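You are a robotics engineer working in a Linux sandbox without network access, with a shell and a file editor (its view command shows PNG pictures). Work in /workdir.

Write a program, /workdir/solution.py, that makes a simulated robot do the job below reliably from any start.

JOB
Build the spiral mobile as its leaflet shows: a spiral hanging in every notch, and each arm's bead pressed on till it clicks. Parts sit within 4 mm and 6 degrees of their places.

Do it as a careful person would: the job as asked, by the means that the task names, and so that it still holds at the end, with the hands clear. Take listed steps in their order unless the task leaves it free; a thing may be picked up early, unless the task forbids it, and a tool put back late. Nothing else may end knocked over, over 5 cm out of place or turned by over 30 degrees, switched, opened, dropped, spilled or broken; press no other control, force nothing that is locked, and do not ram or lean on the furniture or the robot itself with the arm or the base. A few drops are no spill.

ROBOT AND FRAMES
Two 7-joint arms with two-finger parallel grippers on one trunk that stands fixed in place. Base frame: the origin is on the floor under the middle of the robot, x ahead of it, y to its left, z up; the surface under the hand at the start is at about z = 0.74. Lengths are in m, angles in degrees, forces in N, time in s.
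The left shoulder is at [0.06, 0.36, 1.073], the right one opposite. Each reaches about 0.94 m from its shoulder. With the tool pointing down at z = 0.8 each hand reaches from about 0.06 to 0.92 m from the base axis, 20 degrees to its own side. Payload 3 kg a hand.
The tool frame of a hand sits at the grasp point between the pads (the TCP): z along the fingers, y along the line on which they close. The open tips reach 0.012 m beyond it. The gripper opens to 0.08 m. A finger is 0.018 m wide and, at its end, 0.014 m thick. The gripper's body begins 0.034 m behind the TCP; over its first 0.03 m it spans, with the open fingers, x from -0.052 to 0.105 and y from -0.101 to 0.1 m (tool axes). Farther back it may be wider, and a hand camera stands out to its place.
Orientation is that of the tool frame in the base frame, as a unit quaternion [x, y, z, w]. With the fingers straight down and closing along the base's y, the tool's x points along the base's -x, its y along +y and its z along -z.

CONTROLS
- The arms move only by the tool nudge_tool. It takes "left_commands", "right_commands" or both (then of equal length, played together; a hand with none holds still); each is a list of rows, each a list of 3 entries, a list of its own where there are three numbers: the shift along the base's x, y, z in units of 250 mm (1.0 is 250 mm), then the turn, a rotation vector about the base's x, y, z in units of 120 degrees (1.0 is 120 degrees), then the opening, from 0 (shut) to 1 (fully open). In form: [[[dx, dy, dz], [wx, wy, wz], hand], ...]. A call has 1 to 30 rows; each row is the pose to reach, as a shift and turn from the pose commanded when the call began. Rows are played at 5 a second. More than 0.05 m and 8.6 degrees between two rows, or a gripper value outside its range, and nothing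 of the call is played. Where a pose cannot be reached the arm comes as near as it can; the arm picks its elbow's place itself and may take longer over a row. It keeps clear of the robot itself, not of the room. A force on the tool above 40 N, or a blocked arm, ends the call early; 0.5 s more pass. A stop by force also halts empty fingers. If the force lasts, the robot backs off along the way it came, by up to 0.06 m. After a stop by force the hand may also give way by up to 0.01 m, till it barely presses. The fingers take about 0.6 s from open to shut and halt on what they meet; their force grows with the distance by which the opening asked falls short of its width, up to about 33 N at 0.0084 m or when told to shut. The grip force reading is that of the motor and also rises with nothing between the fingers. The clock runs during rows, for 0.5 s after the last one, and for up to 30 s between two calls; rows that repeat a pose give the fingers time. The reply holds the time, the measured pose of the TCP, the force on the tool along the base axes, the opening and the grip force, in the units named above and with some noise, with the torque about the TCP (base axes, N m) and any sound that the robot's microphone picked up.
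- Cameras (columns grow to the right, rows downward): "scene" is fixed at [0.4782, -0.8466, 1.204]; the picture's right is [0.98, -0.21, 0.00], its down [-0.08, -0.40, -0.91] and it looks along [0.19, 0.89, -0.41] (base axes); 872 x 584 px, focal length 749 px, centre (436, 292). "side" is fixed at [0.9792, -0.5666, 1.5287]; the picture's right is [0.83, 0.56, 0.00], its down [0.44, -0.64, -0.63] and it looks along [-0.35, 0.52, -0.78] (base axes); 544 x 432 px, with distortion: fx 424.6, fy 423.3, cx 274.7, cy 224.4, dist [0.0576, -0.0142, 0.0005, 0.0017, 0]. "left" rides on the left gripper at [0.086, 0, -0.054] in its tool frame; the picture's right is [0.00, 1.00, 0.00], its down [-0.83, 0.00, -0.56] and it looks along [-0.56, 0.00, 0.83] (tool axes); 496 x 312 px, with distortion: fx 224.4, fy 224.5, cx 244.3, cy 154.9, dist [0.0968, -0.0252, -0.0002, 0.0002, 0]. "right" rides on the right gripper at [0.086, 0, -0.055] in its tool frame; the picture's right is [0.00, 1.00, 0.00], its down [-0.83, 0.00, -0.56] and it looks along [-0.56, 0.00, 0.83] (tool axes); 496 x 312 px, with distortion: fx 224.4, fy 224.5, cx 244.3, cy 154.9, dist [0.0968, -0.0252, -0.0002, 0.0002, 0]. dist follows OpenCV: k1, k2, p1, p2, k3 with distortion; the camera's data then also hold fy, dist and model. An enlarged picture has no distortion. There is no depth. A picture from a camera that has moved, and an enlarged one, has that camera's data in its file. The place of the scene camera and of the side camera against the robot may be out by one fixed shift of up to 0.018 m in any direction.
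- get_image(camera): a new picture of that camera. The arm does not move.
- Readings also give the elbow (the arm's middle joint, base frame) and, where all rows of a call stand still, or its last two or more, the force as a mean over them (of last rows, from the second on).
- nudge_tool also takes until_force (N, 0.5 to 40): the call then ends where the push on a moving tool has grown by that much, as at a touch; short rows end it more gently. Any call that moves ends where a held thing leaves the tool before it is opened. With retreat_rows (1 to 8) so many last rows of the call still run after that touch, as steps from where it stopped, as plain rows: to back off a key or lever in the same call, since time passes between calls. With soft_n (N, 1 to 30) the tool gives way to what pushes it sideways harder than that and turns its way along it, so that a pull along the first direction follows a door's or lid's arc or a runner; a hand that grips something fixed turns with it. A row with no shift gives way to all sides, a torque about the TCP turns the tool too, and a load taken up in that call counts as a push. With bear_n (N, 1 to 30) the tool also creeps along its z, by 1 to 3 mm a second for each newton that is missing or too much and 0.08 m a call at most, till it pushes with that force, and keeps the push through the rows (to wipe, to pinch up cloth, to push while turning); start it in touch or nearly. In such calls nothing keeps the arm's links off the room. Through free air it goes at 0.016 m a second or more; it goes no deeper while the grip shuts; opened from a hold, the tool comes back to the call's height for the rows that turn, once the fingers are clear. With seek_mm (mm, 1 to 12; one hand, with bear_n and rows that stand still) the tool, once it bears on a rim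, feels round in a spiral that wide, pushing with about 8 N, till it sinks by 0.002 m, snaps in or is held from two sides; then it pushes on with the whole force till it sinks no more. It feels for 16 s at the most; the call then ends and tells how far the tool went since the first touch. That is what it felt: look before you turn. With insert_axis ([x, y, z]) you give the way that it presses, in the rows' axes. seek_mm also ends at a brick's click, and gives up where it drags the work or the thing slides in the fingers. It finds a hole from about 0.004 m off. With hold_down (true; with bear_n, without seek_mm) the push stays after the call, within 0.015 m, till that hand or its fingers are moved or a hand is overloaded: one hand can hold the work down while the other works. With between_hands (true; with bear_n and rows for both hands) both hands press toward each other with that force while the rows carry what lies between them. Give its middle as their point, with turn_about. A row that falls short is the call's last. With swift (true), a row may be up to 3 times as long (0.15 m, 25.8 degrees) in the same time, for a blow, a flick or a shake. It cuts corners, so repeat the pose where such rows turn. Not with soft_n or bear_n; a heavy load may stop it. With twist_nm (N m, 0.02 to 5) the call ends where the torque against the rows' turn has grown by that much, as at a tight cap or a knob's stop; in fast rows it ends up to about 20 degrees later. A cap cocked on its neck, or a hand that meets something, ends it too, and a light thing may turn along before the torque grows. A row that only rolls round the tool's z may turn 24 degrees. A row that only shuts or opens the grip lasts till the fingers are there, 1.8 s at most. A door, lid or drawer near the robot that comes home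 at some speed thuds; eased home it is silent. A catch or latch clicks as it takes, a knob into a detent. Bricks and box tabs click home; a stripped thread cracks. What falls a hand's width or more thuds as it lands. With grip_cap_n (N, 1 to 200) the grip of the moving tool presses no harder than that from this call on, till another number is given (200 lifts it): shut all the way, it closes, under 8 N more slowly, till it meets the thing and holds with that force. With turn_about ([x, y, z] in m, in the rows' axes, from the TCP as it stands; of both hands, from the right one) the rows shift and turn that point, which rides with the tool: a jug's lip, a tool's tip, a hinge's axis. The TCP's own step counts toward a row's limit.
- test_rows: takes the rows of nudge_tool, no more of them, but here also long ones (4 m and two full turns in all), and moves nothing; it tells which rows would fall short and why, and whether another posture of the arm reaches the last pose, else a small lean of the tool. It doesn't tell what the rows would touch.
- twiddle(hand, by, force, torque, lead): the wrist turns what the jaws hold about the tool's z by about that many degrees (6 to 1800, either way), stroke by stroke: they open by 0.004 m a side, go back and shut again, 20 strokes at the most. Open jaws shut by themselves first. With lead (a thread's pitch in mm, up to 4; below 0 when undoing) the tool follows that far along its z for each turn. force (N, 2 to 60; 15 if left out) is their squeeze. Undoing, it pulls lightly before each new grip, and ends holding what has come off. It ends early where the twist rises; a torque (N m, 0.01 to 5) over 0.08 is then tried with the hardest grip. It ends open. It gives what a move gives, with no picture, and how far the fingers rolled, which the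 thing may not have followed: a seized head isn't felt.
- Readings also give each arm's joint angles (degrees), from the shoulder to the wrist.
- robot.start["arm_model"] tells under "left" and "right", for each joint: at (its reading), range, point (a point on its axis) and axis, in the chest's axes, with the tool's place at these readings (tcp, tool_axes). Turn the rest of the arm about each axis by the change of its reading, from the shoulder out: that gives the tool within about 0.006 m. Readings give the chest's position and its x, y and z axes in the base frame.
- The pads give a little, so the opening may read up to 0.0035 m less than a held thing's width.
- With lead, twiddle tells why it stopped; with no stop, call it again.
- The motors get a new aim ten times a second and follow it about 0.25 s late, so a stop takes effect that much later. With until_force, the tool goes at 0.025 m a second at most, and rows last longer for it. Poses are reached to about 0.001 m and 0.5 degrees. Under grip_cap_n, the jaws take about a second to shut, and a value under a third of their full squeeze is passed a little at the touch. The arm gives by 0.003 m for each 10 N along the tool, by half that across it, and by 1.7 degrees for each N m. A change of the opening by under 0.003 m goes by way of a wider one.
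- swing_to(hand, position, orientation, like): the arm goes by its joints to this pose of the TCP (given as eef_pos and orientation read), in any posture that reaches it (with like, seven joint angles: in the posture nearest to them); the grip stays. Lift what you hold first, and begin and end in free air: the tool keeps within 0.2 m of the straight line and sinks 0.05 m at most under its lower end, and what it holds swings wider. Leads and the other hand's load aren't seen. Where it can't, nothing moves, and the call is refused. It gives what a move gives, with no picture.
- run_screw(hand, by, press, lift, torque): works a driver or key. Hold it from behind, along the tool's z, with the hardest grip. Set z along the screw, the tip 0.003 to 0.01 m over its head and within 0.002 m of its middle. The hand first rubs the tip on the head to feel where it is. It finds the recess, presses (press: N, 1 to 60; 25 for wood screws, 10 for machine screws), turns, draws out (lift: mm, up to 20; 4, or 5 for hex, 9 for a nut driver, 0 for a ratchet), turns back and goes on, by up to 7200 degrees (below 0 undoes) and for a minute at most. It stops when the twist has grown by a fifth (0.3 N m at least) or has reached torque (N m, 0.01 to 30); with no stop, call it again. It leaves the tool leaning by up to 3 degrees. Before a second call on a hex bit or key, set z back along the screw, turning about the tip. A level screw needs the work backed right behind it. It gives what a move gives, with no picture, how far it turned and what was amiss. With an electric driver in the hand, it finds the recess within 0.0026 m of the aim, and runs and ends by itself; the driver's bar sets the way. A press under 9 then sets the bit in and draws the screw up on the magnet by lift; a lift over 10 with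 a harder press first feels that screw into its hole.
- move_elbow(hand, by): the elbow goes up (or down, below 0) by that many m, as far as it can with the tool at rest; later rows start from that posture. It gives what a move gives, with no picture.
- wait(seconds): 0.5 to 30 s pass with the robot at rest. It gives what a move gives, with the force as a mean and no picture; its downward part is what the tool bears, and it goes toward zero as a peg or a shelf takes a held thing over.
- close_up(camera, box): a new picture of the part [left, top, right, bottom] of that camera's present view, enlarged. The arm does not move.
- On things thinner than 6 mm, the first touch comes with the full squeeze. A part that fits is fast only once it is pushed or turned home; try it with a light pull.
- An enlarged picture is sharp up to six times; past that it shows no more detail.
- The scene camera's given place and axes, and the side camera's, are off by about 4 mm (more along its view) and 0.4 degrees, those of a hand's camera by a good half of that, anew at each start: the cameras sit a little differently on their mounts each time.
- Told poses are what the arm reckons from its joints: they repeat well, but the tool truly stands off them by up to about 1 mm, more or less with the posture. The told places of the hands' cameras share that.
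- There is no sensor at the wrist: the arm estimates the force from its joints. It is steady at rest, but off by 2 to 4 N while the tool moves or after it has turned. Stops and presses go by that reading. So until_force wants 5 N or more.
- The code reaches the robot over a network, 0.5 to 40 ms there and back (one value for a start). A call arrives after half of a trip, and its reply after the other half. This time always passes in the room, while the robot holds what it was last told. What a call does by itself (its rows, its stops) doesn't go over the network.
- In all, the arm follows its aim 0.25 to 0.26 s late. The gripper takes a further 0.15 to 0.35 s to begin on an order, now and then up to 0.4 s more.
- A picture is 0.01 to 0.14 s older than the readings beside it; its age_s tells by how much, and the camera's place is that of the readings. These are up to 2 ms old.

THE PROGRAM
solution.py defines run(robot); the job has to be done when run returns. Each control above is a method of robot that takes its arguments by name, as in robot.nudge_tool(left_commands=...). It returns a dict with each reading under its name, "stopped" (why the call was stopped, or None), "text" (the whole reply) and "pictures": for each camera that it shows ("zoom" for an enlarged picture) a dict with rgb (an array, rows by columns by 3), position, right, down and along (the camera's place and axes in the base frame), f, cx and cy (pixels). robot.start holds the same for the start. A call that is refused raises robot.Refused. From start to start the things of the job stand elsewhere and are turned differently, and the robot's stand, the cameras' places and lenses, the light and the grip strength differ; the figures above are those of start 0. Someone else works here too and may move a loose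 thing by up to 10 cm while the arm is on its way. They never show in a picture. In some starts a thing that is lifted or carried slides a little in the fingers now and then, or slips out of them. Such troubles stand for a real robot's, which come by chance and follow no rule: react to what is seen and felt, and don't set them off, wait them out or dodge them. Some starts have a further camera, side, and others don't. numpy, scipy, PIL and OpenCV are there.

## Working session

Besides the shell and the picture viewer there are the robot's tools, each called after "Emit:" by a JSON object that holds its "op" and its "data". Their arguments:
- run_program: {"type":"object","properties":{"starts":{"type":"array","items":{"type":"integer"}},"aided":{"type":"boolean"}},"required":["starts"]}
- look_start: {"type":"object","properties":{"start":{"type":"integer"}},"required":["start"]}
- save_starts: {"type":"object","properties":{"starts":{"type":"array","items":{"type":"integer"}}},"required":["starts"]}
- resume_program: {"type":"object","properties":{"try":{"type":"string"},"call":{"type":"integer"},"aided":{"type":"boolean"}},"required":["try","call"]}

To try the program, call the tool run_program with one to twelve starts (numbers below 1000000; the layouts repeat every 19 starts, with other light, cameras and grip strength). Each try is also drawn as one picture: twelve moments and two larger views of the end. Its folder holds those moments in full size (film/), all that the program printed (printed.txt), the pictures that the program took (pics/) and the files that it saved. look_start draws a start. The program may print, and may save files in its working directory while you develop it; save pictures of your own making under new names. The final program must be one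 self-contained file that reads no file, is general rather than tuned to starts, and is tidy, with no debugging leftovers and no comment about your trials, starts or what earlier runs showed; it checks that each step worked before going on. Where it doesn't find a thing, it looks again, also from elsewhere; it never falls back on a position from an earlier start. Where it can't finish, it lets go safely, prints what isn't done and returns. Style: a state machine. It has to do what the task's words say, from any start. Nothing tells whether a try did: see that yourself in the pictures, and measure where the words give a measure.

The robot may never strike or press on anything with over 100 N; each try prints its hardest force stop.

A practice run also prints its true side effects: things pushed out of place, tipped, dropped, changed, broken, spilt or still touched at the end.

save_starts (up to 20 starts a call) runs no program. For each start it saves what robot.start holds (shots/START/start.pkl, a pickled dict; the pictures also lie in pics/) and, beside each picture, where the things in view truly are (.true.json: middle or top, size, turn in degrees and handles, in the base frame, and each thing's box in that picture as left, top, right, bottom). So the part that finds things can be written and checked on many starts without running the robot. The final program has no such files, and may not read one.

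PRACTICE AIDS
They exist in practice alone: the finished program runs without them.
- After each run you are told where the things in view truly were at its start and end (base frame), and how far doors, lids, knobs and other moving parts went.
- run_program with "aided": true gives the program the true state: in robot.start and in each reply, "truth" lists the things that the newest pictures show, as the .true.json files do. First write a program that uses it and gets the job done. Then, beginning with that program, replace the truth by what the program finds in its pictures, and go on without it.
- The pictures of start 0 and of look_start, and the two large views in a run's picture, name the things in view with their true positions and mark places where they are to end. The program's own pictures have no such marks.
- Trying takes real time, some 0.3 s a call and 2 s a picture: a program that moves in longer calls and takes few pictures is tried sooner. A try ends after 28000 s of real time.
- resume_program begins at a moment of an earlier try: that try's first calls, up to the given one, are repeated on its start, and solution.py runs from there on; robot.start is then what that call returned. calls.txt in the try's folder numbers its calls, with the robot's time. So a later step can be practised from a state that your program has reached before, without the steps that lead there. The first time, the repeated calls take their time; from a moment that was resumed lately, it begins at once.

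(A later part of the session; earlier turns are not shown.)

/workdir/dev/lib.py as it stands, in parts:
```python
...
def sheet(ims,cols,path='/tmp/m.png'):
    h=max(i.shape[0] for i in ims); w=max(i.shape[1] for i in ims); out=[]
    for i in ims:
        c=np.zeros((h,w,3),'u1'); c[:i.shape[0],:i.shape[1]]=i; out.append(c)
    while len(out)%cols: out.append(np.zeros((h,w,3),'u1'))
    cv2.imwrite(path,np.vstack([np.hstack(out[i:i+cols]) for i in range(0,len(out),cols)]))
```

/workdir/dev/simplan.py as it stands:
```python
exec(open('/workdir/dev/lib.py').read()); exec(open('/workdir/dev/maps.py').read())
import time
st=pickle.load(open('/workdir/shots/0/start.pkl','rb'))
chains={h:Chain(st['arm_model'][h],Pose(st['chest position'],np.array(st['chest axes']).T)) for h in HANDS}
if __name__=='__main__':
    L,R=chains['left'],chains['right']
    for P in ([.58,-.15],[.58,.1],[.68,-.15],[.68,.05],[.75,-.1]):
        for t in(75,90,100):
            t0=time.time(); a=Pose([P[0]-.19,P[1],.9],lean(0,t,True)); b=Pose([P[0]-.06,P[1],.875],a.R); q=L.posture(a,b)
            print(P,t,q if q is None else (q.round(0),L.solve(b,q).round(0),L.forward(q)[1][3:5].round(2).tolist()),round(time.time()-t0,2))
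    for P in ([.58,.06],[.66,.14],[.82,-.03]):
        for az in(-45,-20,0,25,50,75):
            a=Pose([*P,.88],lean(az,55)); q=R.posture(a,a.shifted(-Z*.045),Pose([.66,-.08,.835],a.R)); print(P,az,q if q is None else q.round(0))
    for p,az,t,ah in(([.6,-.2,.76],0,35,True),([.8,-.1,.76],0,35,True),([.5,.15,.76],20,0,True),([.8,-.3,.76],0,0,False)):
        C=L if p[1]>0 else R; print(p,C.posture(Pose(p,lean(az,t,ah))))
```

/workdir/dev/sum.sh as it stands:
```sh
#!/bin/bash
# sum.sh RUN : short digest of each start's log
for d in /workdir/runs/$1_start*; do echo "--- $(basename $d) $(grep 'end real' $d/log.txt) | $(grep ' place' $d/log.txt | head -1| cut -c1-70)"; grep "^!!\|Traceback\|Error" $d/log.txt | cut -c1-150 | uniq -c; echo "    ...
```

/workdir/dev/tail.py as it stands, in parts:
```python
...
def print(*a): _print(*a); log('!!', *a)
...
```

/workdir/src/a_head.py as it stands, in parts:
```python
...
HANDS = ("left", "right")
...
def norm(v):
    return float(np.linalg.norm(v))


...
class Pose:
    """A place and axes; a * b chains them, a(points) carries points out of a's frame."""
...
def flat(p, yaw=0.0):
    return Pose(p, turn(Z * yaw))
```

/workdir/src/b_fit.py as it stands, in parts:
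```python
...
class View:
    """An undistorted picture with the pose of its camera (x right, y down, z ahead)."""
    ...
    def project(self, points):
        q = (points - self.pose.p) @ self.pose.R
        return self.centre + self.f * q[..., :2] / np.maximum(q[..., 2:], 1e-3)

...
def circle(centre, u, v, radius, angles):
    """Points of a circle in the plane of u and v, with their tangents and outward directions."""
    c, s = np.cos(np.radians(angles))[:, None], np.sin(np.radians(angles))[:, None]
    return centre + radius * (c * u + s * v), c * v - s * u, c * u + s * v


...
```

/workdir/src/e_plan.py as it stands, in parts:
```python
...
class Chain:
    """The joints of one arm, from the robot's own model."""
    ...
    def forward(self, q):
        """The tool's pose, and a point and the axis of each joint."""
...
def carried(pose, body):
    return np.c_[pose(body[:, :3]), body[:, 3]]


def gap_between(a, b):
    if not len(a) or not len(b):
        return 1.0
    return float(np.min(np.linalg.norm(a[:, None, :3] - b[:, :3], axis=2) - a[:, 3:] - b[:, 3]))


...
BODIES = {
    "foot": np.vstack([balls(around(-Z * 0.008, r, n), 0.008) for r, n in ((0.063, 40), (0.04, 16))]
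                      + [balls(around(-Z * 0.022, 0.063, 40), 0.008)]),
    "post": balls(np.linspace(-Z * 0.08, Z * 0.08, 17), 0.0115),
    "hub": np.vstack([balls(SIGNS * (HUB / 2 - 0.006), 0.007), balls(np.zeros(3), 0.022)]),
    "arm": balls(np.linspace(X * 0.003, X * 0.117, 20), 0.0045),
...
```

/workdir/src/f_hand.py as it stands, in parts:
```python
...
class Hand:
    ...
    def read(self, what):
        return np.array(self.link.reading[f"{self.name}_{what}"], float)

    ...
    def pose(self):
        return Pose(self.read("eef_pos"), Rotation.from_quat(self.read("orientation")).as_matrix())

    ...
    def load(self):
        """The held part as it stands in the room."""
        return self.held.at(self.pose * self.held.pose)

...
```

View /workdir/start0/pics/000_scene.png

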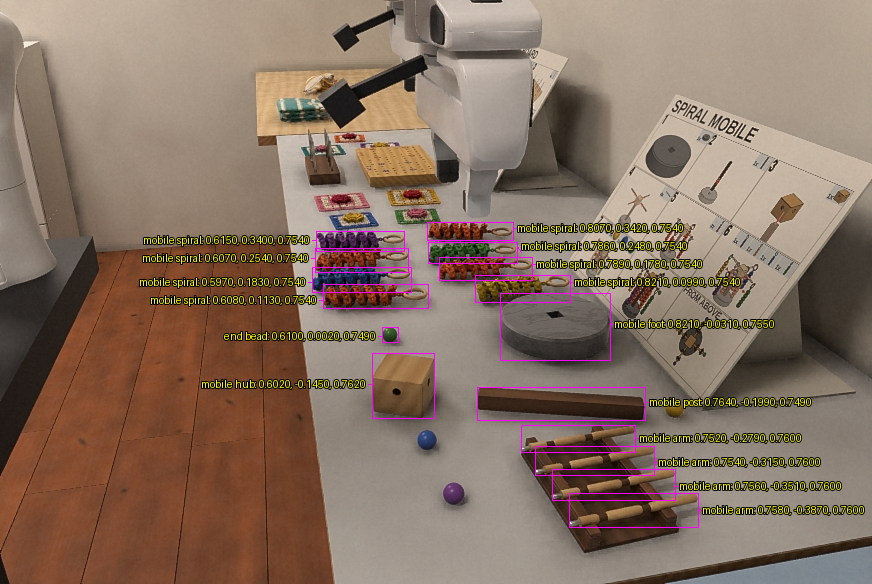

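```bash
cd /workdir && dev/sum.sh 021; grep -n "== press_bead" runs/021_start3/log.txt | head -2; awk '/== press_bead/{c++} c==1' runs/021_start3/log.txt | cut -c1-230 | head -50
```

```text
--- 021_start0 end real 425 calls 71 cpu 334 |    place [ 0.74 -0.11  0.77] foot [ 0.8207 -0.0292  0.77  ] 2.61652286
      6 !! Trouble with the post in the foot: the post can't be moved.
      1 !! Not done: the post in the foot; the hub on the post; the arms in the hub; the inner spirals; the outer spirals; the beads; standing the mobile upri
    rings:  relays: 6 seeks: 0
--- 021_start3 end real 998 calls 1106 cpu 42 |    place [ 0.6  -0.08  0.77] foot [0.6305 0.0225 0.77  ] 4.80772577917
      1 !! Trouble with the arms in the hub: the arm doesn't go into the hub.
      6 !! Trouble with the beads: the left hand finds no clear way.
      1 !! Not done: the beads; standing the mobile upright.
    rings: 0.5 0.8 0.2 0.2 0.2 0.1 0.2 -0.1  relays: 2 seeks: 1
--- 021_start6 end real 1117 calls 1146 cpu 40 |    place [0.64 0.06 0.77] foot [0.6033 0.135  0.77  ] -4.7307963474841
      1 !! Trouble with making room for the mobile: the fingers missed the blue bead.
      1 !! Trouble with the beads: the yellow bead doesn't sit right in the fingers.
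      2 !! Trouble with the beads: swing_to was refused: it found no way there; nothing moved.
      1 !! Trouble with the beads: the yellow bead doesn't sit right in the fingers.
      1 !! Trouble with the beads: swing_to was refused: it found no way there; nothing moved.
      1 !! Trouble with the beads: the yellow bead slipped out of the left hand.
      1 !! Not done: the beads; standing the mobile upright.
    rings: 0.6 0.1 0.5 0.6 -0.7 0.5 0.2 -0.4  relays: 4 seeks: 1
--- 021_start7 end real 305 calls 404 cpu 22 |    place [ 0.6  -0.06  0.77] foot [0.7295 0.0392 0.77  ] -0.0220354565
      1 !! Trouble with the post in the foot: the post isn't where it was seen.
      1 !! Trouble with the arms in the hub: the right hand was stopped on its way.
      1 !! Trouble with the arms in the hub: the arm doesn't go into the hub.
      6 !! Trouble with the arms in the hub: the right hand was stopped on its way.
      1 !! Not done: the arms in the hub; the inner spirals; the outer spirals; the beads; standing the mobile upright.
    rings:  relays: 1 seeks: 0
921:== press_bead [2] real=762
994:== press_bead [2] real=830
== press_bead [2] real=762
== relay ['yellow bead', 'left'] real=764
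== take ['right', 'yellow bead', False] real=764
[884] t=1161 nudge l step<travel<travel<visit p=[0.4028, -0.0783, 1.1783] F=[0.5, 0.0, -1.7] o=0.0459 q=[75, -8, -5, 135, -103, 75, -52]  
[885] t=1163 swing l swing<travel<travel<visit p=[0.5194, 0.2766, 1.112] F=[2.8, -0.7, -0.3] o=0.0459 q=[32, -14, -4, 134, -52, 75, -32]  
[886] t=1165 swing l swing<travel<travel<visit p=[0.46, 0.4699, 1.0995] F=[1.4, -3.0, -4.7] o=0.0459 q=[-13, -18, -1, 132, -3, 76, -13]  
[887] t=1167 swing r swing<travel<travel<close_in p=[0.5591, -0.26, 0.9246] F=[-1.4, -1.6, -0.5] o=0.08 q=[2, 4, 9, 141, 4, 28, -22]  
[888] t=1170 nudge r step<go<travel<travel p=[0.5604, -0.2599, 0.8638] F=[-1.3, 0.9, 1.4] o=0.08 q=[2, 13, 8, 141, 2, 19, -21]  
[889] t=1171 nudge r step<go<travel<travel p=[0.5592, -0.2607, 0.8649] F=[0.9, -0.4, 0.1] o=0.08 q=[2, 12, 9, 141, 3, 20, -23]  
[890] t=1172 nudge r step<go<travel<travel p=[0.5597, -0.2603, 0.865] F=[0.1, 0.1, -0.4] o=0.08 q=[2, 12, 9, 141, 2, 19, -21]  
   fit 103 close_in<take<relay<fetch sup=0.56 p=[ 0.5585 -0.2599  0.747 ] yaw=0.0 d=[0.6 0.4 0. ] r=[0. 0. 0.] | true spiral err=[-101.   -77.9 -113. ] yaw=1.0 tilt=2
[893] t=1174 nudge r grip<take<relay<fetch p=[0.5597, -0.2605, 0.8648] F=[-0.1, 0.2, -0.2] o=0.04 q=[2, 12, 9, 141, 2, 19, -21]  
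[894] t=1175 nudge r step<go<take<relay p=[0.5584, -0.2589, 0.8147] F=[0.0, 2.0, -1.6] o=0.04 q=[3, 20, 7, 140, 0, 12, -20]  
[895] t=1176 nudge r step<go<take<relay p=[0.5584, -0.2604, 0.8141] F=[0.3, 1.0, -1.6] o=0.04 q=[2, 20, 8, 140, 1, 13, -21]  
[896] t=1176 nudge r step<go<take<relay p=[0.5583, -0.2605, 0.8139] F=[0.6, 1.0, -1.7] o=0.04 q=[3, 20, 8, 140, 1, 12, -21]  
[897] t=1179 nudge r step<go<take<relay p=[0.5593, -0.2592, 0.7552] F=[0.5, -0.1, 1.0] o=0.04 q=[5, 30, 5, 137, -1, 5, -19]  
[898] t=1180 nudge r step<go<take<relay p=[0.5579, -0.2604, 0.7548] F=[0.2, 1.4, -0.6] o=0.04 q=[5, 30, 6, 138, -1, 5, -20]  
[899] t=1181 nudge r step<go<take<relay p=[0.5583, -0.2592, 0.7545] F=[-0.5, -0.4, 0.1] o=0.04 q=[4, 30, 6, 137, -1, 5, -20]  
[900] t=1183 nudge r grip<take<relay<fetch p=[0.5583, -0.2592, 0.7545] F=[-0.6, -0.7, 0.3] o=0.0186 q=[4, 30, 6, 137, -1, 5, -20]  
[901] t=1184 nudge r step<go<leaving<take p=[0.559, -0.2608, 0.8044] F=[0.5, -2.2, 0.2] o=0.0186 q=[2, 22, 8, 140, 0, 11, -21]  
[902] t=1185 nudge r step<go<leaving<take p=[0.559, -0.2595, 0.8042] F=[0.4, -2.3, 0.7] o=0.0186 q=[3, 22, 8, 140, 0, 11, -20]  
[903] t=1186 nudge r step<go<leaving<take p=[0.5581, -0.2596, 0.8044] F=[-0.2, -2.7, 1.0] o=0.0186 q=[4, 22, 7, 140, 0, 10, -20]  
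[904] t=1188 nudge r step<travel<travel<lay_down p=[0.5573, -0.2604, 0.925] F=[0.7, -1.8, -0.2] o=0.0186 q=[1, 4, 10, 141, 4, 28, -22]  
[905] t=1189 swing r swing<travel<travel<lay_down p=[0.4792, -0.2392, 0.8643] F=[0.6, -1.6, -0.2] o=0.0186 q=[14, 4, 3, 154, 8, 15, -20]  
[906] t=1190 nudge r step<go<travel<travel p=[0.4804, -0.2397, 0.8641] F=[-0.3, -1.8, 0.1] o=0.0186 q=[14, 4, 3, 154, 8, 15, -20]  
[907] t=1191 nudge r step<go<travel<travel p=[0.4795, -0.2391, 0.8652] F=[-0.1, -2.2, 0.2] o=0.0186 q=[14, 3, 3, 154, 8, 15, -20]  
[908] t=1192 nudge r step<go<travel<travel p=[0.4803, -0.2393, 0.8642] F=[0.5, -2.8, -0.2] o=0.0186 q=[14, 4, 2, 154, 6, 15, -19]  
[909] t=1197 nudge r step<go<lay_down<relay p=[0.479, -0.2392, 0.7545] F=[-1.1, 2.3, 0.0] o=0.0186 q=[11, 25, 6, 150, 7, -3, -21]  
[910] t=1198 nudge r step<go<lay_down<relay p=[0.4805, -0.2394, 0.7546] F=[-0.9, -0.2, -0.3] o=0.0186 q=[11, 25, 5, 150, 7, -2, -21]  
[911] t=1199 nudge r step<go<lay_down<relay p=[0.4795, -0.2392, 0.7546] F=[0.9, -0.1, -1.2] o=0.0186 q=[11, 25, 6, 150, 7, -3, -21]  
[912] t=1200 nudge r grip<lay_down<relay<fetch p=[0.4795, -0.2392, 0.7546] F=[1.0, -0.5, -1.0] o=0.0357 q=[11, 25, 6, 150, 7, -3, -21]  
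[913] t=1202 nudge r step<go<leaving<lay_down p=[0.4795, -0.2394, 0.864] F=[-0.6, -0.5, 1.3] o=0.0357 q=[11, 4, 5, 154, 6, 15, -20]  
== take ['left', 'yellow bead', True] real=791
[914] t=1204 swing r swing<travel<travel<visit p=[0.5113, -0.3494, 0.9693] F=[1.7, -0.6, 0.9] o=0.0357 q=[3, -7, -2, 143, 1, 45, -16]  
[915] t=1206 swing r swing<travel<travel<visit p=[0.4603, -0.4705, 1.1] F=[1.4, -0.4, -0.7] o=0.0357 q=[-13, -18, -1, 132, -3, 76, -13]  
[916] t=1207 nudge l grip<take<fetch<press_bead p=[0.4601, 0.4699, 1.0999] F=[2.0, -3.6, -3.9] o=0.08 q=[-13, -18, -1, 132, -3, 76, -14]  
[917] t=1209 swing l swing<travel<travel<close_in p=[0.6135, 0.1588, 1.1534] F=[4.3, -2.5, 1.1] o=0.08 q=[8, 2, 13, 106, -2, 68, -69]  
[918] t=1211 swing l swing<travel<travel<close_in p=[0.5954, -0.0511, 1.0539] F=[6.6, -3.7, 3.2] o=0.08 q=[39, 22, -1, 92, -1, 63, -98]  
[919] t=1212 swing l swing<travel<travel<close_in p=[0.4807, -0.2389, 0.9233] F=[3.9, -1.8, 6.4] o=0.08 q=[53, 42, 2, 79, -2, 60, -124]  
[920] t=1214 nudge l step<go<travel<travel p=[0.4796, -0.2408, 0.9233] F=[3.2, -2.1, 5.5] o=0.08 q=[53, 42, 3, 79, -2, 60, -124]  
[921] t=1215 nudge l step<go<travel<travel p=[0.4796, -0.2408, 0.9232] F=[3.3, -2.1, 5.2] o=0.08 q=[53, 42, 3, 79, -2, 60, -124]  
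[922] t=1216 nudge l step<go<travel<travel p=[0.48, -0.2399, 0.9234] F=[3.3, -1.9, 5.3] o=0.08 q=[53, 42, 3, 79, -2, 60, -124]  
[923] t=1219 nudge l step<go<travel<travel p=[0.4803, -0.24, 0.8637] F=[2.7, -1.1, -1.5] o=0.08 q=[53, 46, 3, 80, -3, 54, -124]  
   fit 104 close_in<take<fetch<press_bead sup=0.98 p=[ 0.4808 -0.2407  0.747 ] yaw=0.0 d=[-0.  0.  0.] r=[0. 0. 0.] | true spiral err=[-178.7  -58.7 -113. ] yaw=1.0 tilt=2
[926] t=1220 nudge l grip<take<fetch<press_bead p=[0.4802, -0.2401, 0.8637] F=[2.6, -0.7, -2.2] o=0.04 q=[53, 47, 3, 79, -3, 54, -123]  
[927] t=1221 nudge l step<go<take<fetch p=[0.4807, -0.2403, 0.8136] F=[1.2, 0.7, 0.5] o=0.04 q=[52, 52, 3, 79, -3, 50, -123]  
[928] t=1224 nudge l step<go<take<fetch p=[0.4807, -0.2405, 0.7537] F=[1.0, 0.3, -1.1] o=0.04 q=[54, 58, 2, 76, -2, 45, -124]  
[929] t=1226 nudge l grip<take<fetch<press_bead p=[0.4808, -0.2405, 0.7538] F=[0.5, -0.1, -1.3] o=0.0189 q=[54, 58, 2, 76, -2, 45, -124]  
[930] t=1227 nudge l step<go<leaving<take p=[0.4807, -0.2401, 0.8032] F=[0.9, -1.1, -0.3] o=0.0189 q=[53, 53, 3, 78, -3, 49, -124]  
[931] t=1228 nudge l step<go<leaving<take p=[0.4812, -0.2406, 0.8036] F=[0.6, -1.6, 0.0] o=0.0189 q=[53, 53, 3, 78, -3, 50, -123]  
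```

```bash
cd /workdir && awk '/== press_bead/{c++} c>=1' runs/021_start3/log.txt | cut -c1-190 | sed -n '51,100p'; grep -A22 " place " runs/021_start3/log.txt | head -24 | cut -c1-100
```

```text
== turn_to [0] real=805
[932] t=1230 nudge l step<travel<travel<visit p=[0.4806, -0.2414, 0.9232] F=[-0.4, -1.8, -0.5] o=0.0189 q=[53, 42, 2, 78, -2, 60, -124]  
[933] t=1232 swing l swing<travel<travel<visit p=[0.5957, -0.0525, 1.0541] F=[0.0, -0.8, -2.3] o=0.0189 q=[35, 22, 4, 92, -3, 64, -96]  
[934] t=1234 swing l swing<travel<travel<visit p=[0.614, 0.1565, 1.1543] F=[-2.1, -1.5, -5.1] o=0.0189 q=[26, 2, -6, 105, -2, 68, -68]  
[935] t=1236 swing l swing<travel<travel<visit p=[0.4604, 0.4692, 1.1001] F=[-4.5, -2.2, -10.6] o=0.0189 q=[-14, -18, -1, 132, -3, 76, -13]  
[936] t=1238 nudge l step<go<travel<travel p=[0.4597, 0.4711, 1.0999] F=[-5.7, -2.3, -10.7] o=0.0189 q=[-14, -18, -1, 132, -2, 76, -13]  
[937] t=1239 nudge l step<go<travel<travel p=[0.4593, 0.47, 1.0996] F=[-5.3, -1.8, -9.8] o=0.0189 q=[-14, -18, 0, 132, -3, 76, -13]  
[938] t=1240 nudge l step<go<travel<travel p=[0.4605, 0.4697, 1.1003] F=[-4.8, -1.7, -9.0] o=0.0189 q=[-13, -18, -1, 132, -3, 76, -14]  
[939] t=1241 nudge r grip<grip_hub<press_bead p=[0.4602, -0.47, 1.0998] F=[1.5, -0.6, -0.8] o=0.0797 q=[-13, -18, -1, 132, -3, 76, -13]  
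[940] t=1244 swing r swing<travel<travel<grip_hub p=[0.5718, -0.3033, 1.0763] F=[-0.9, -0.8, -0.3] o=0.0797 q=[3, -3, 4, 120, -1, 68, -83]  
[941] t=1246 swing r swing<travel<travel<grip_hub p=[0.5989, -0.0768, 1.0314] F=[1.2, -0.5, 2.3] o=0.0797 q=[23, 12, 5, 108, -1, 59, -152]  
   fit 105 fit_hub<view_hub<grip_hub<press_bead sup=0.96 p=[ 0.5991 -0.0763  0.9254] yaw=0.4 d=[ 0.2  0.7 -0.2] r=[-0.   0.1  0.1] | true hub err=[ 0.1 -0.3 -0.6] yaw=-180.0 tilt=0
[943] t=1247 nudge r grip<grip_hub<press_bead p=[0.5989, -0.077, 1.0315] F=[1.3, -0.4, 2.1] o=0.0698 q=[23, 12, 5, 108, -1, 59, -152]  
[944] t=1248 nudge r step<go<grip_hub<press_bead p=[0.5994, -0.0765, 0.9759] F=[2.6, -2.6, 1.7] o=0.0698 q=[27, 16, 1, 111, 0, 52, -152]  
[945] t=1250 nudge r step<go<grip_hub<press_bead p=[0.5988, -0.0767, 0.9518] F=[-2.6, 0.8, 0.0] o=0.0698 q=[26, 18, 1, 113, 0, 49, -152]  
[946] t=1251 nudge r step<go<grip_hub<press_bead p=[0.5993, -0.0756, 0.9513] F=[-0.6, 0.0, 0.3] o=0.0698 q=[26, 18, 1, 113, 0, 49, -152]  
[947] t=1252 nudge r step<go<grip_hub<press_bead p=[0.599, -0.077, 0.9523] F=[0.6, 0.4, 0.1] o=0.0698 q=[26, 18, 1, 113, -1, 49, -152]  
[948] t=1253 nudge r grip<grip_hub<press_bead p=[0.5991, -0.0768, 0.9519] F=[0.3, 0.9, -0.4] o=0.0555 q=[26, 18, 1, 113, -1, 49, -152]  
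[949] t=1255 nudge r grip<release_hub<press_bead p=[0.5991, -0.0768, 0.9519] F=[0.3, 0.6, -0.7] o=0.0685 q=[26, 18, 1, 113, -1, 49, -152]  
[950] t=1257 nudge r step<release_hub<press_bead p=[0.5989, -0.0769, 1.0323] F=[-0.8, 1.2, -1.0] o=0.0685 q=[26, 12, 2, 108, -1, 59, -152]  
[951] t=1258 nudge r grip<release_hub<press_bead p=[0.599, -0.0769, 1.0323] F=[-1.1, 1.2, -1.0] o=0.08 q=[26, 12, 2, 108, -1, 59, -152]  
   trouble in press_bead the left hand finds no clear way
!! Trouble with the beads: the left hand finds no clear way.
== press_bead [2] real=830
== turn_to [0] real=830
[952] t=1259 swing r swing<travel<travel<grip_hub p=[0.5985, -0.0778, 1.0323] F=[-1.2, 1.1, -1.1] o=0.08 q=[26, 12, 2, 109, -1, 59, -152]  
   fit 106 fit_hub<view_hub<grip_hub<press_bead sup=0.95 p=[ 0.5995 -0.0764  0.9258] yaw=0.4 d=[ 0.9  1.1 -0.2] r=[ 0.2  0.1 -0.1] | true hub err=[ 0.5 -0.4 -0.2] yaw=-180.0 tilt=0
[954] t=1260 nudge r grip<grip_hub<press_bead p=[0.5987, -0.0776, 1.0319] F=[-1.3, 1.9, -0.9] o=0.0701 q=[26, 12, 2, 108, 0, 59, -152]  
[955] t=1261 nudge r step<go<grip_hub<press_bead p=[0.5989, -0.0764, 0.9766] F=[-0.1, 1.9, 0.2] o=0.0701 q=[25, 16, 2, 112, -1, 52, -152]  
[956] t=1262 nudge r step<go<grip_hub<press_bead p=[0.5997, -0.0767, 0.9769] F=[-0.1, 1.5, 0.6] o=0.0701 q=[25, 16, 2, 112, -1, 52, -152]  
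[957] t=1263 nudge r step<go<grip_hub<press_bead p=[0.5998, -0.0767, 0.9517] F=[-0.1, -0.2, 0.8] o=0.0701 q=[25, 18, 2, 113, -2, 49, -152]  
[958] t=1265 nudge r grip<grip_hub<press_bead p=[0.6, -0.0766, 0.9517] F=[0.6, -0.6, 1.0] o=0.0555 q=[25, 18, 2, 113, -2, 49, -152]  
[959] t=1266 nudge r step<grip_hub<press_bead p=[0.5985, -0.0768, 0.9521] F=[0.2, 0.4, 0.9] o=0.0555 q=[25, 18, 3, 113, -2, 49, -152]  
[960] t=1268 nudge r grip<release_hub<press_bead p=[0.5985, -0.0768, 0.9521] F=[-0.3, 0.2, 0.5] o=0.0685 q=[25, 18, 2, 113, -2, 49, -152]  
[961] t=1270 nudge r step<release_hub<press_bead p=[0.5984, -0.0771, 1.0319] F=[0.7, 1.1, -2.3] o=0.0685 q=[25, 12, 3, 109, -1, 59, -152]  
[962] t=1271 nudge r grip<release_hub<press_bead p=[0.5985, -0.077, 1.032] F=[0.6, 1.0, -2.6] o=0.08 q=[25, 12, 3, 109, -1, 59, -152]  
   trouble in press_bead the left hand finds no clear way
!! Trouble with the beads: the left hand finds no clear way.
== let_go [] real=841
[963] t=1273 swing r swing<travel<travel<visit p=[0.5716, -0.304, 1.0758] F=[-0.2, 1.5, -1.7] o=0.08 q=[15, -3, -8, 121, -2, 67, -82]  
[964] t=1276 swing r swing<travel<travel<visit p=[0.4597, -0.4702, 1.1001] F=[2.2, 0.8, -2.8] o=0.08 q=[-13, -18, -1, 132, -3, 76, -13]  
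== put_back ['left'] real=845
[965] t=1278 swing l swing<travel<travel<lay_down p=[0.6137, 0.1579, 1.1531] F=[-0.8, -1.5, -2.7] o=0.0189 q=[13, 2, 8, 106, -2, 68, -69]  
[966] t=1280 swing l swing<travel<travel<lay_down p=[0.4802, -0.2408, 0.924] F=[1.4, 0.5, -1.5] o=0.0189 q=[53, 42, 3, 79, -2, 59, -124]  
[967] t=1281 nudge l step<go<travel<travel p=[0.4814, -0.2402, 0.9241] F=[1.4, -0.1, -2.4] o=0.0189 q=[53, 41, 3, 80, -2, 58, -124]  
[968] t=1282 nudge l step<go<travel<travel p=[0.4808, -0.2407, 0.9238] F=[1.8, -0.5, -1.2] o=0.0189 q=[53, 42, 3, 79, -2, 59, -124]  
[969] t=1285 nudge l step<go<travel<travel p=[0.4812, -0.2404, 0.8637] F=[-0.7, -0.4, 0.3] o=0.0189 q=[52, 46, 3, 80, -3, 54, -123]  
[970] t=1290 nudge l step<go<lay_down<put_back p=[0.4808, -0.2401, 0.7542] F=[-0.6, 0.2, 0.1] o=0.0189 q=[53, 58, 2, 77, -3, 45, -123]  
[971] t=1291 nudge l grip<lay_down<put_back<let_go p=[0.4804, -0.2402, 0.7542] F=[-0.2, -0.2, 0.3] o=0.0357 q=[53, 58, 2, 77, -3, 44, -124]  
[972] t=1293 nudge l step<go<leaving<lay_down p=[0.4806, -0.2404, 0.8635] F=[0.0, 1.3, -0.5] o=0.0357 q=[52, 46, 4, 80, -4, 53, -123]  
   place [ 0.6  -0.08  0.77] foot [0.6305 0.0225 0.77  ] 4.807725779179103 leaflet [ 0.8124 -0.0216 
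      purple spiral [0.5403 0.4049 0.754 ] 23 0.7
      orange spiral [0.7432 0.3761 0.754 ] 15 0.87
      green spiral [0.7088 0.2994 0.754 ] 3 0.79
      arm [ 0.7002 -0.2942  0.76  ] 14 0.86
      arm [ 0.6921 -0.2595  0.76  ] 15 0.75
      arm [ 0.7093 -0.3296  0.76  ] 15 0.66
      orange spiral [0.6877 0.2332 0.754 ] 7 0.68
      yellow spiral [0.6874 0.1531 0.754 ] 1 0.79
      purple bead [0.7598 0.0491 0.747 ] 0 0.71
      post [ 0.649  -0.1194  0.749 ] 0 0.73
      hub [ 0.4935 -0.1553  0.762 ] 32 0.84
      arm [ 0.6831 -0.2239  0.76  ] 14 0.62
      orange spiral [0.4963 0.1515 0.754 ] 8 0.75
      orange spiral [0.5041 0.315  0.754 ] 1 0.61
      blue spiral [0.4913 0.2394 0.754 ] -7 0.59
      green bead [ 0.7747 -0.087   0.747 ] 0 0.65
      blue bead [0.4996 0.0639 0.747 ] 0 0.58
      yellow bead [ 0.5789 -0.1958  0.747 ] 0 0.71
   mount [ 1.6333 -1.0112 -1.9821] [-0.0439 -0.0077 -0.1698] [1.2258 1.1238 1.0366]
   mount [-1.5952  0.1005  1.4772] [-0.0149 -0.0673 -0.1651] [1.0404 0.993  0.9071]
== clear ['yellow bead'] real=29
== relay ['yellow bead'] real=29
```

```bash
cd /workdir && ls runs/021_start7 runs/021_start7/film | head -40 | tr '\n' ' '; grep -n "blocked\|leant" runs/021_start7/log.txt | cut -c1-330 | head -5; python3 - <<'E'
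exec(open('/workdir/dev/simplan.py').read().split("if __name__")[0])
C=chains['right']
print(C.at, C.limits.T); print(C.points); print(C.axes); print(C.tool.p)
print([norm(C.points[i+1]-C.points[i]) for i in range(6)], norm(C.tool.p-C.points[6]))
E
```

```text
runs/021_start7: calls.txt f001.jpg f002.jpg f003.jpg f004.jpg f005.jpg f006.jpg f007.jpg f008.jpg f009.jpg f010.jpg f011.jpg f012.jpg f013.jpg f014.jpg f015.jpg f016.jpg f017.jpg f018.jpg f019.jpg f020.jpg f021.jpg f022.jpg f023.jpg f024.jpg f025.jpg f026.jpg f027.jpg f028.jpg f029.jpg f030.jpg f031.jpg f032.jpg f033.jpg f034.jpg f035.jpg film film.png log.txt 184:[170] t=213 nudge r step<go<take<fetch p=[0.7672, -0.1294, 0.8198] F=[-0.1, 0.4, -0.1] o=0.0182 q=[17, 47, 1, 92, 3, 25, -10] stopped in row 2 (right hand): the arm was blocked (forearm on something outside); the com ['the right forearm leant on something, up to 45 N', 'hardest press of base, trunk or arm so far: 44 N']
185:[171] t=214 nudge r step<go<leaving<take p=[0.7623, -0.1301, 0.8164] F=[0.4, 0.6, 0.3] o=0.0182 q=[17, 47, 1, 92, 3, 26, -10]  ['the right forearm leant on something, up to 24 N', 'hardest press of base, trunk or arm so far: 44 N']
186:[172] t=215 nudge r step<go<leaving<take p=[0.763, -0.1309, 0.8163] F=[0.2, 0.6, 0.2] o=0.0182 q=[17, 47, 1, 92, 3, 26, -10]  ['the right forearm leant on something, up to 38 N', 'hardest press of base, trunk or arm so far: 44 N']
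187:[173] t=216 nudge r step<go<leaving<take p=[0.7642, -0.1306, 0.818] F=[0.4, 0.0, -0.8] o=0.0182 q=[17, 47, 1, 92, 3, 26, -10] stopped in row 2 (right hand): the arm was blocked (forearm on something outside); the com ['the right forearm leant on something, up to 44 N', 'hardest press of base, trunk or arm so far: 44 N']
193:[174] t=218 nudge r grip<take<fetch<fit_arm p=[0.764, -0.1308, 0.8179] F=[-0.2, -0.4, 0.6] o=0.0801 q=[17, 47, 1, 92, 3, 26, -10]  ['the right forearm leant on something, up to 9 N', 'hardest press of base, trunk or arm so far: 44 N']
[  5.45   6.74   2.69 116.52  -0.36  56.77   8.34] [[-164.  -99. -164.    6. -164.  -33. -209.]
 [ 164.   99.  164.  174.  164.  179.  119.]]
[[ 0.0602 -0.3599  1.073 ]
 [ 0.0602 -0.3599  1.073 ]
 [ 0.0971 -0.3564  1.3868]
 [ 0.1782 -0.3447  1.3771]
 [ 0.5408 -0.292   1.2356]
 [ 0.5408 -0.292   1.2356]
 [ 0.6278 -0.2792  1.1286]]
[[ 0.      0.      1.    ]
 [-0.0954  0.9954  0.    ]
 [ 0.1168  0.0111  0.9931]
 [-0.1417  0.9899  0.0055]
 [ 0.8274  0.1214 -0.5483]
 [-0.1451  0.9894  0.0003]
 [-0.0004  0.0002 -1.    ]]
[ 0.6278 -0.2791  1.0286]
[0.0, 0.31598148714729735, 0.08249764283834535, 0.3927693871463039, 0.0, 0.13848931813265025] 0.10000004999999558
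```

```bash
cd /workdir && ls runs/021_start7/film runs/021_start7/pics | head -30 | tr '\n' ' '; python3 -c "
import cv2
im=cv2.imread('runs/021_start7/film.png'); print(im.shape)"
```

```text
runs/021_start7/film: 00_0s.png 01_23s.png 02_46s.png 03_75s.png 04_101s.png 05_129s.png 06_166s.png 07_207s.png 08_262s.png 09_344s.png 10_427s.png 11_512s.png  runs/021_start7/pics: 000_left.json 000_left.png 000_right.json 000_right.png 000_scene.json 000_scene.png 000_side.json 000_side.png 002_zoom.json 002_zoom.png 004_zoom.json 004_zoom.png 006_zoom.json 006_zoom.png 007_zoom.json (1000, 1280, 3)
```

View /workdir/runs/021_start7/film.png

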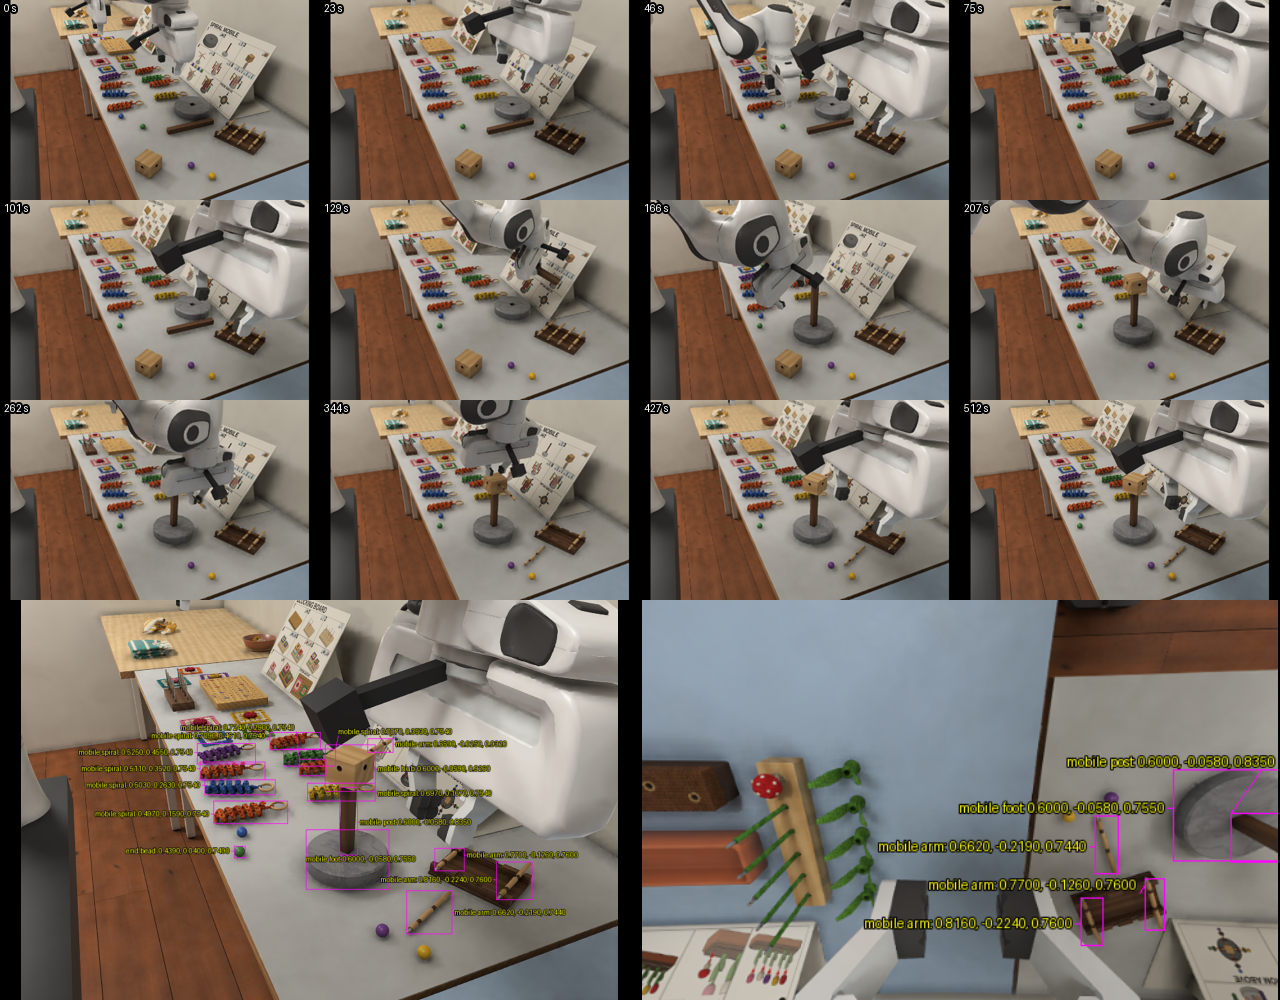

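```bash
cd /workdir && grep -n "t=20[0-9] \|t=16[4-8] \|t=26[0-4] " runs/021_start7/log.txt | cut -c1-170; python3 -c "
import cv2
print(cv2.imread('runs/021_start7/film/07_207s.png').shape)"; cat runs/021_start7/pics/000_scene.json | head -c 600; grep -n "t=4[4-8] " runs/021_start7/log.txt | cut -c1-170
```

```text
144:[129] t=166 swing r swing<travel<travel<close_in p=[0.4893, -0.1402, 0.9554] F=[0.7, -1.1, -3.4] o=0.0796 q=[33, -6, -7, 151, -8, 17, -87]  
170:[157] t=200 nudge r step<go<leaving<set_hub p=[0.601, -0.0586, 1.0145] F=[-0.1, -0.6, 1.0] o=0.0719 q=[28, 16, 1, 106, 0, 59, 28]  
173:[158] t=200 nudge r grip<take<fetch<fit_arm p=[0.6011, -0.0584, 1.0145] F=[-0.5, -1.3, 1.2] o=0.0799 q=[28, 16, 1, 106, 0, 59, 28]  
174:[159] t=202 swing r swing<travel<travel<close_in p=[0.6976, -0.0803, 1.0765] F=[-0.1, 0.6, 2.5] o=0.0799 q=[23, 17, 1, 100, 2, 46, 9]  
175:[160] t=203 swing r swing<travel<travel<close_in p=[0.7619, -0.1301, 0.8928] F=[-0.9, 0.0, 2.9] o=0.0799 q=[16, 39, 2, 94, 1, 33, -9]  
176:[161] t=204 nudge r step<go<travel<travel p=[0.7622, -0.1294, 0.8718] F=[0.3, -0.8, 1.2] o=0.0799 q=[16, 41, 2, 94, 1, 31, -9]  
177:[162] t=205 nudge r step<go<travel<travel p=[0.7617, -0.1304, 0.8731] F=[0.5, 0.2, -0.9] o=0.0799 q=[16, 40, 3, 94, 1, 30, -9]  
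178:[163] t=206 nudge r step<go<travel<travel p=[0.7618, -0.1302, 0.8718] F=[0.0, 0.4, -0.3] o=0.0799 q=[16, 41, 2, 94, 1, 31, -9]  
180:[166] t=209 nudge r grip<take<fetch<fit_arm p=[0.7618, -0.1302, 0.8721] F=[-0.5, -0.3, 0.0] o=0.0182 q=[16, 41, 2, 94, 1, 31, -9]  
233:[212] t=262 swing l swing<travel<travel<visit p=[0.5076, 0.2697, 1.101] F=[-1.2, -1.4, -4.9] o=0.0359 q=[11, -20, 1, 137, -1, 58, -7]  ['hardest press of base, trunk 
234:[213] t=263 swing l swing<travel<travel<visit p=[0.4601, 0.4708, 1.0999] F=[0.3, -0.6, -3.3] o=0.0359 q=[-13, -18, -1, 132, -3, 76, -13]  ['hardest press of base, tru
235:[214] t=264 nudge l step<go<travel<travel p=[0.4599, 0.4696, 1.0999] F=[-0.2, 0.2, -4.6] o=0.0359 q=[-13, -18, -1, 132, -3, 76, -13]  ['hardest press of base, trunk o
(400, 640, 3)
{"position": [0.2653, -0.7154, 1.2947], "right": [0.9197, -0.3926, 0.0], "down": [-0.1922, -0.4501, -0.8721], "along": [0.3424, 0.802, -0.4894], "f": 771.5, "cx": 436.0, "cy": 292.0, "age_s": 0.041}52:[41] t=44 swing l swing<travel<travel<close_in p=[0.5631, 0.2562, 0.9944] F=[-0.3, -0.4, 0.7] o=0.0801 q=[4, 2, 8, 127, -2, 56, -77]  
53:[42] t=46 swing l swing<travel<travel<close_in p=[0.5141, 0.0035, 0.8637] F=[0.8, -1.0, 2.2] o=0.0801 q=[37, 23, 1, 122, -1, 36, -141]  
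54:[43] t=47 nudge l step<go<travel<travel p=[0.5129, 0.0039, 0.8637] F=[1.2, -1.6, 1.6] o=0.0801 q=[37, 22, 1, 122, -1, 36, -141]  
55:[44] t=48 nudge l step<go<travel<travel p=[0.5128, 0.0043, 0.863] F=[0.6, -1.1, 1.8] o=0.0801 q=[37, 22, 1, 122, -1, 35, -141]  
```

```bash
cd /workdir && cat > dev/links.py <<'E'
exec(open('/workdir/dev/simplan.py').read().split("if __name__")[0])
def links(chain,q):
    tool,P,A=chain.forward(np.array(q,float))
    w,al,sd=P[4],A[4],A[5]
    fore=[(0,0.0,.058),(0,.045,.056),(0,.08,.052),(-.05,.085,.042),(-.10,.075,.042),(-.15,.06,.05),(-.2,.02,.062),(-.25,0,.06),(-.3,0,.06)]
    B=[np.r_[w+a*al+s*sd,r] for a,s,r in fore]
    B+=[np.r_[P[3]+s*A[3],.065] for s in(-.055,0,.055)]
    B+=[np.r_[tool([0,0,z]),r] for z,r in((-.135,.048),(-.175,.048),(-.21,.05),(-.245,.048))]
    B+=[np.r_[(tool([0,0,-.207])+w)/2,.052]]
    B+=[np.r_[tool([0,y,-.122]),.025] for y in(-.068,.068)]
    return np.array(B)
if __name__=='__main__':
    ims=[]
    st=pickle.load(open('/workdir/shots/7/start.pkl','rb'))
    ch={h:Chain(st['arm_model'][h],Pose(st['chest position'],np.array(st['chest axes']).T)) for h in HANDS}
    v=View(st['pictures']['scene'])
    for f,h,q in(('07_207s','right',[16,41,2,94,1,31,-9]),('06_166s','right',[33,-6,-7,151,-8,17,-87]),('02_46s','left',[37,23,1,122,-1,36,-141])):
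        im=cv2.resize(cv2.imread(f'runs/021_start7/film/{f}.png')[:,21:619],(872,584))
        for b in links(ch[h],q):
            u=v.project(b[:3]); d=(b[:3]-v.pose.p)@v.pose.R[:,2]
            cv2.circle(im,tuple(int(a) for a in u),int(v.f*b[3]/d),(0,255,0),1,cv2.LINE_AA)
        ims.append(im[:400,:760])
    v=View(st['pictures']['side']); im=st['pictures']['side']['rgb'][...,::-1].copy()
    for h in HANDS:
        for b in links(ch[h],st[h+'_joint angles']):
            u=v.project(b[:3]); d=(b[:3]-v.pose.p)@v.pose.R[:,2]
            cv2.circle(im,tuple(int(a) for a in u),int(v.f*b[3]/d),(0,255,0),1,cv2.LINE_AA)
    ims.append(im[:400])
    sheet(ims,2)
E
python3 dev/links.py
```

```text
(no output)
```

View /tmp/m.png

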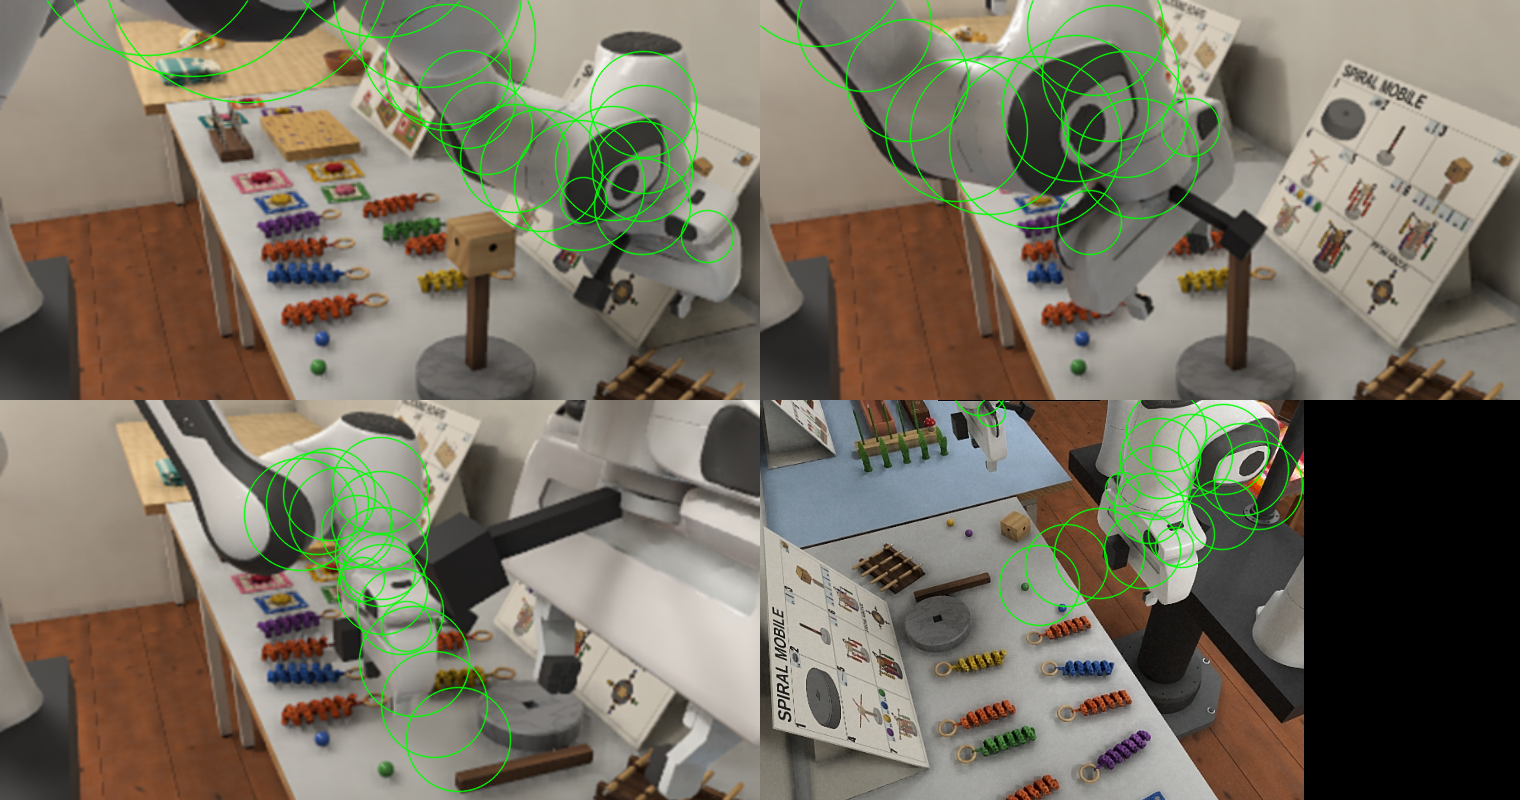

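```bash
cd /workdir && python3 - <<'E'
exec(open('/workdir/dev/simplan.py').read().split("if __name__")[0])
print(chains['left'].axes.round(2).tolist()); print(chains['left'].limits.T)
E
python3 - <<'E'
s=open('/workdir/dev/links.py').read()
s=s.replace("w,al,sd=P[4],A[4],A[5]","w,al,sd=P[4],A[4]*np.sign(A[4]@(P[4]-P[3])),A[5]*-np.sign(chain.shoulder[1]*chain.axes[5,1])")
s=s.replace("(-.245,.048))","(-.25,.05),(-.28,.045))")
open('/workdir/dev/links.py','w').write(s)
E
cat >> dev/links.py <<'E'
    hub=flat([.6,-.058,.926],0)
    for yaw in(0,20,45,70):
        B=links(ch['right'],[17,47,1,92,3,26,-10]); H=carried(flat(hub.p,yaw),BODIES['hub'])
        print(yaw,[round(gap_between(b[None],H),3) for b in B[:6]])
E
grep "fit_hub\|set_hub" runs/021_start7/log.txt | grep "fit " | head -4 | cut -c1-200; python3 dev/links.py
```

```text
[[0.0, 0.0, -1.0], [0.23, 0.97, 0.0], [-0.33, 0.08, -0.94], [0.31, 0.95, -0.03], [-0.84, 0.29, 0.46], [0.33, 0.94, 0.0], [-0.0, -0.0, 1.0]]
[[-164.  -99. -164.    6. -164.  -33. -209.]
 [ 164.   99.  164.  174.  164.  179.  119.]]
   fit 7 close_in<take<fetch<set_hub sup=1.00 p=[ 0.4592 -0.1918  0.762 ] yaw=30.3 d=[0.1 0.1 0. ] r=[ 0.  0. -0.] | true hub err=[0.2 0.2 0. ] yaw=30.0 tilt=0
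   fit 8 inspect<set_hub sup=0.92 p=[ 0.6002 -0.0583  0.986 ] yaw=0.3 d=[0.1 0.1 0.2] r=[ 0.1 -1.   0.2] | true hub err=[ 0.2 -0.3 -0. ] yaw=1.0 tilt=0
   fit 9 set_hub sup=0.83 p=[ 0.6002 -0.0591  0.8345] yaw=1.0 d=[ 0.1 -0.7 -0.5] r=[ 0.  -0.3  0.3] | true post err=[ 0.2 -0.1 -0.5] yaw=-179.0 tilt=0
   fit 13 fit_hub<fit_arm sup=0.89 p=[ 0.601  -0.0597  0.9265] yaw=-89.0 d=[0.7 1.  0.9] r=[ 0.2  1.1 -0. ] | true hub err=[ 0.  -0.7  0.5] yaw=1.0 tilt=0
0 [0.044, 0.011, -0.001, 0.046, 0.091, 0.131]
20 [0.048, 0.014, -0.001, 0.045, 0.091, 0.132]
45 [0.041, 0.008, -0.003, 0.047, 0.094, 0.136]
70 [0.04, 0.008, -0.003, 0.048, 0.093, 0.133]
```

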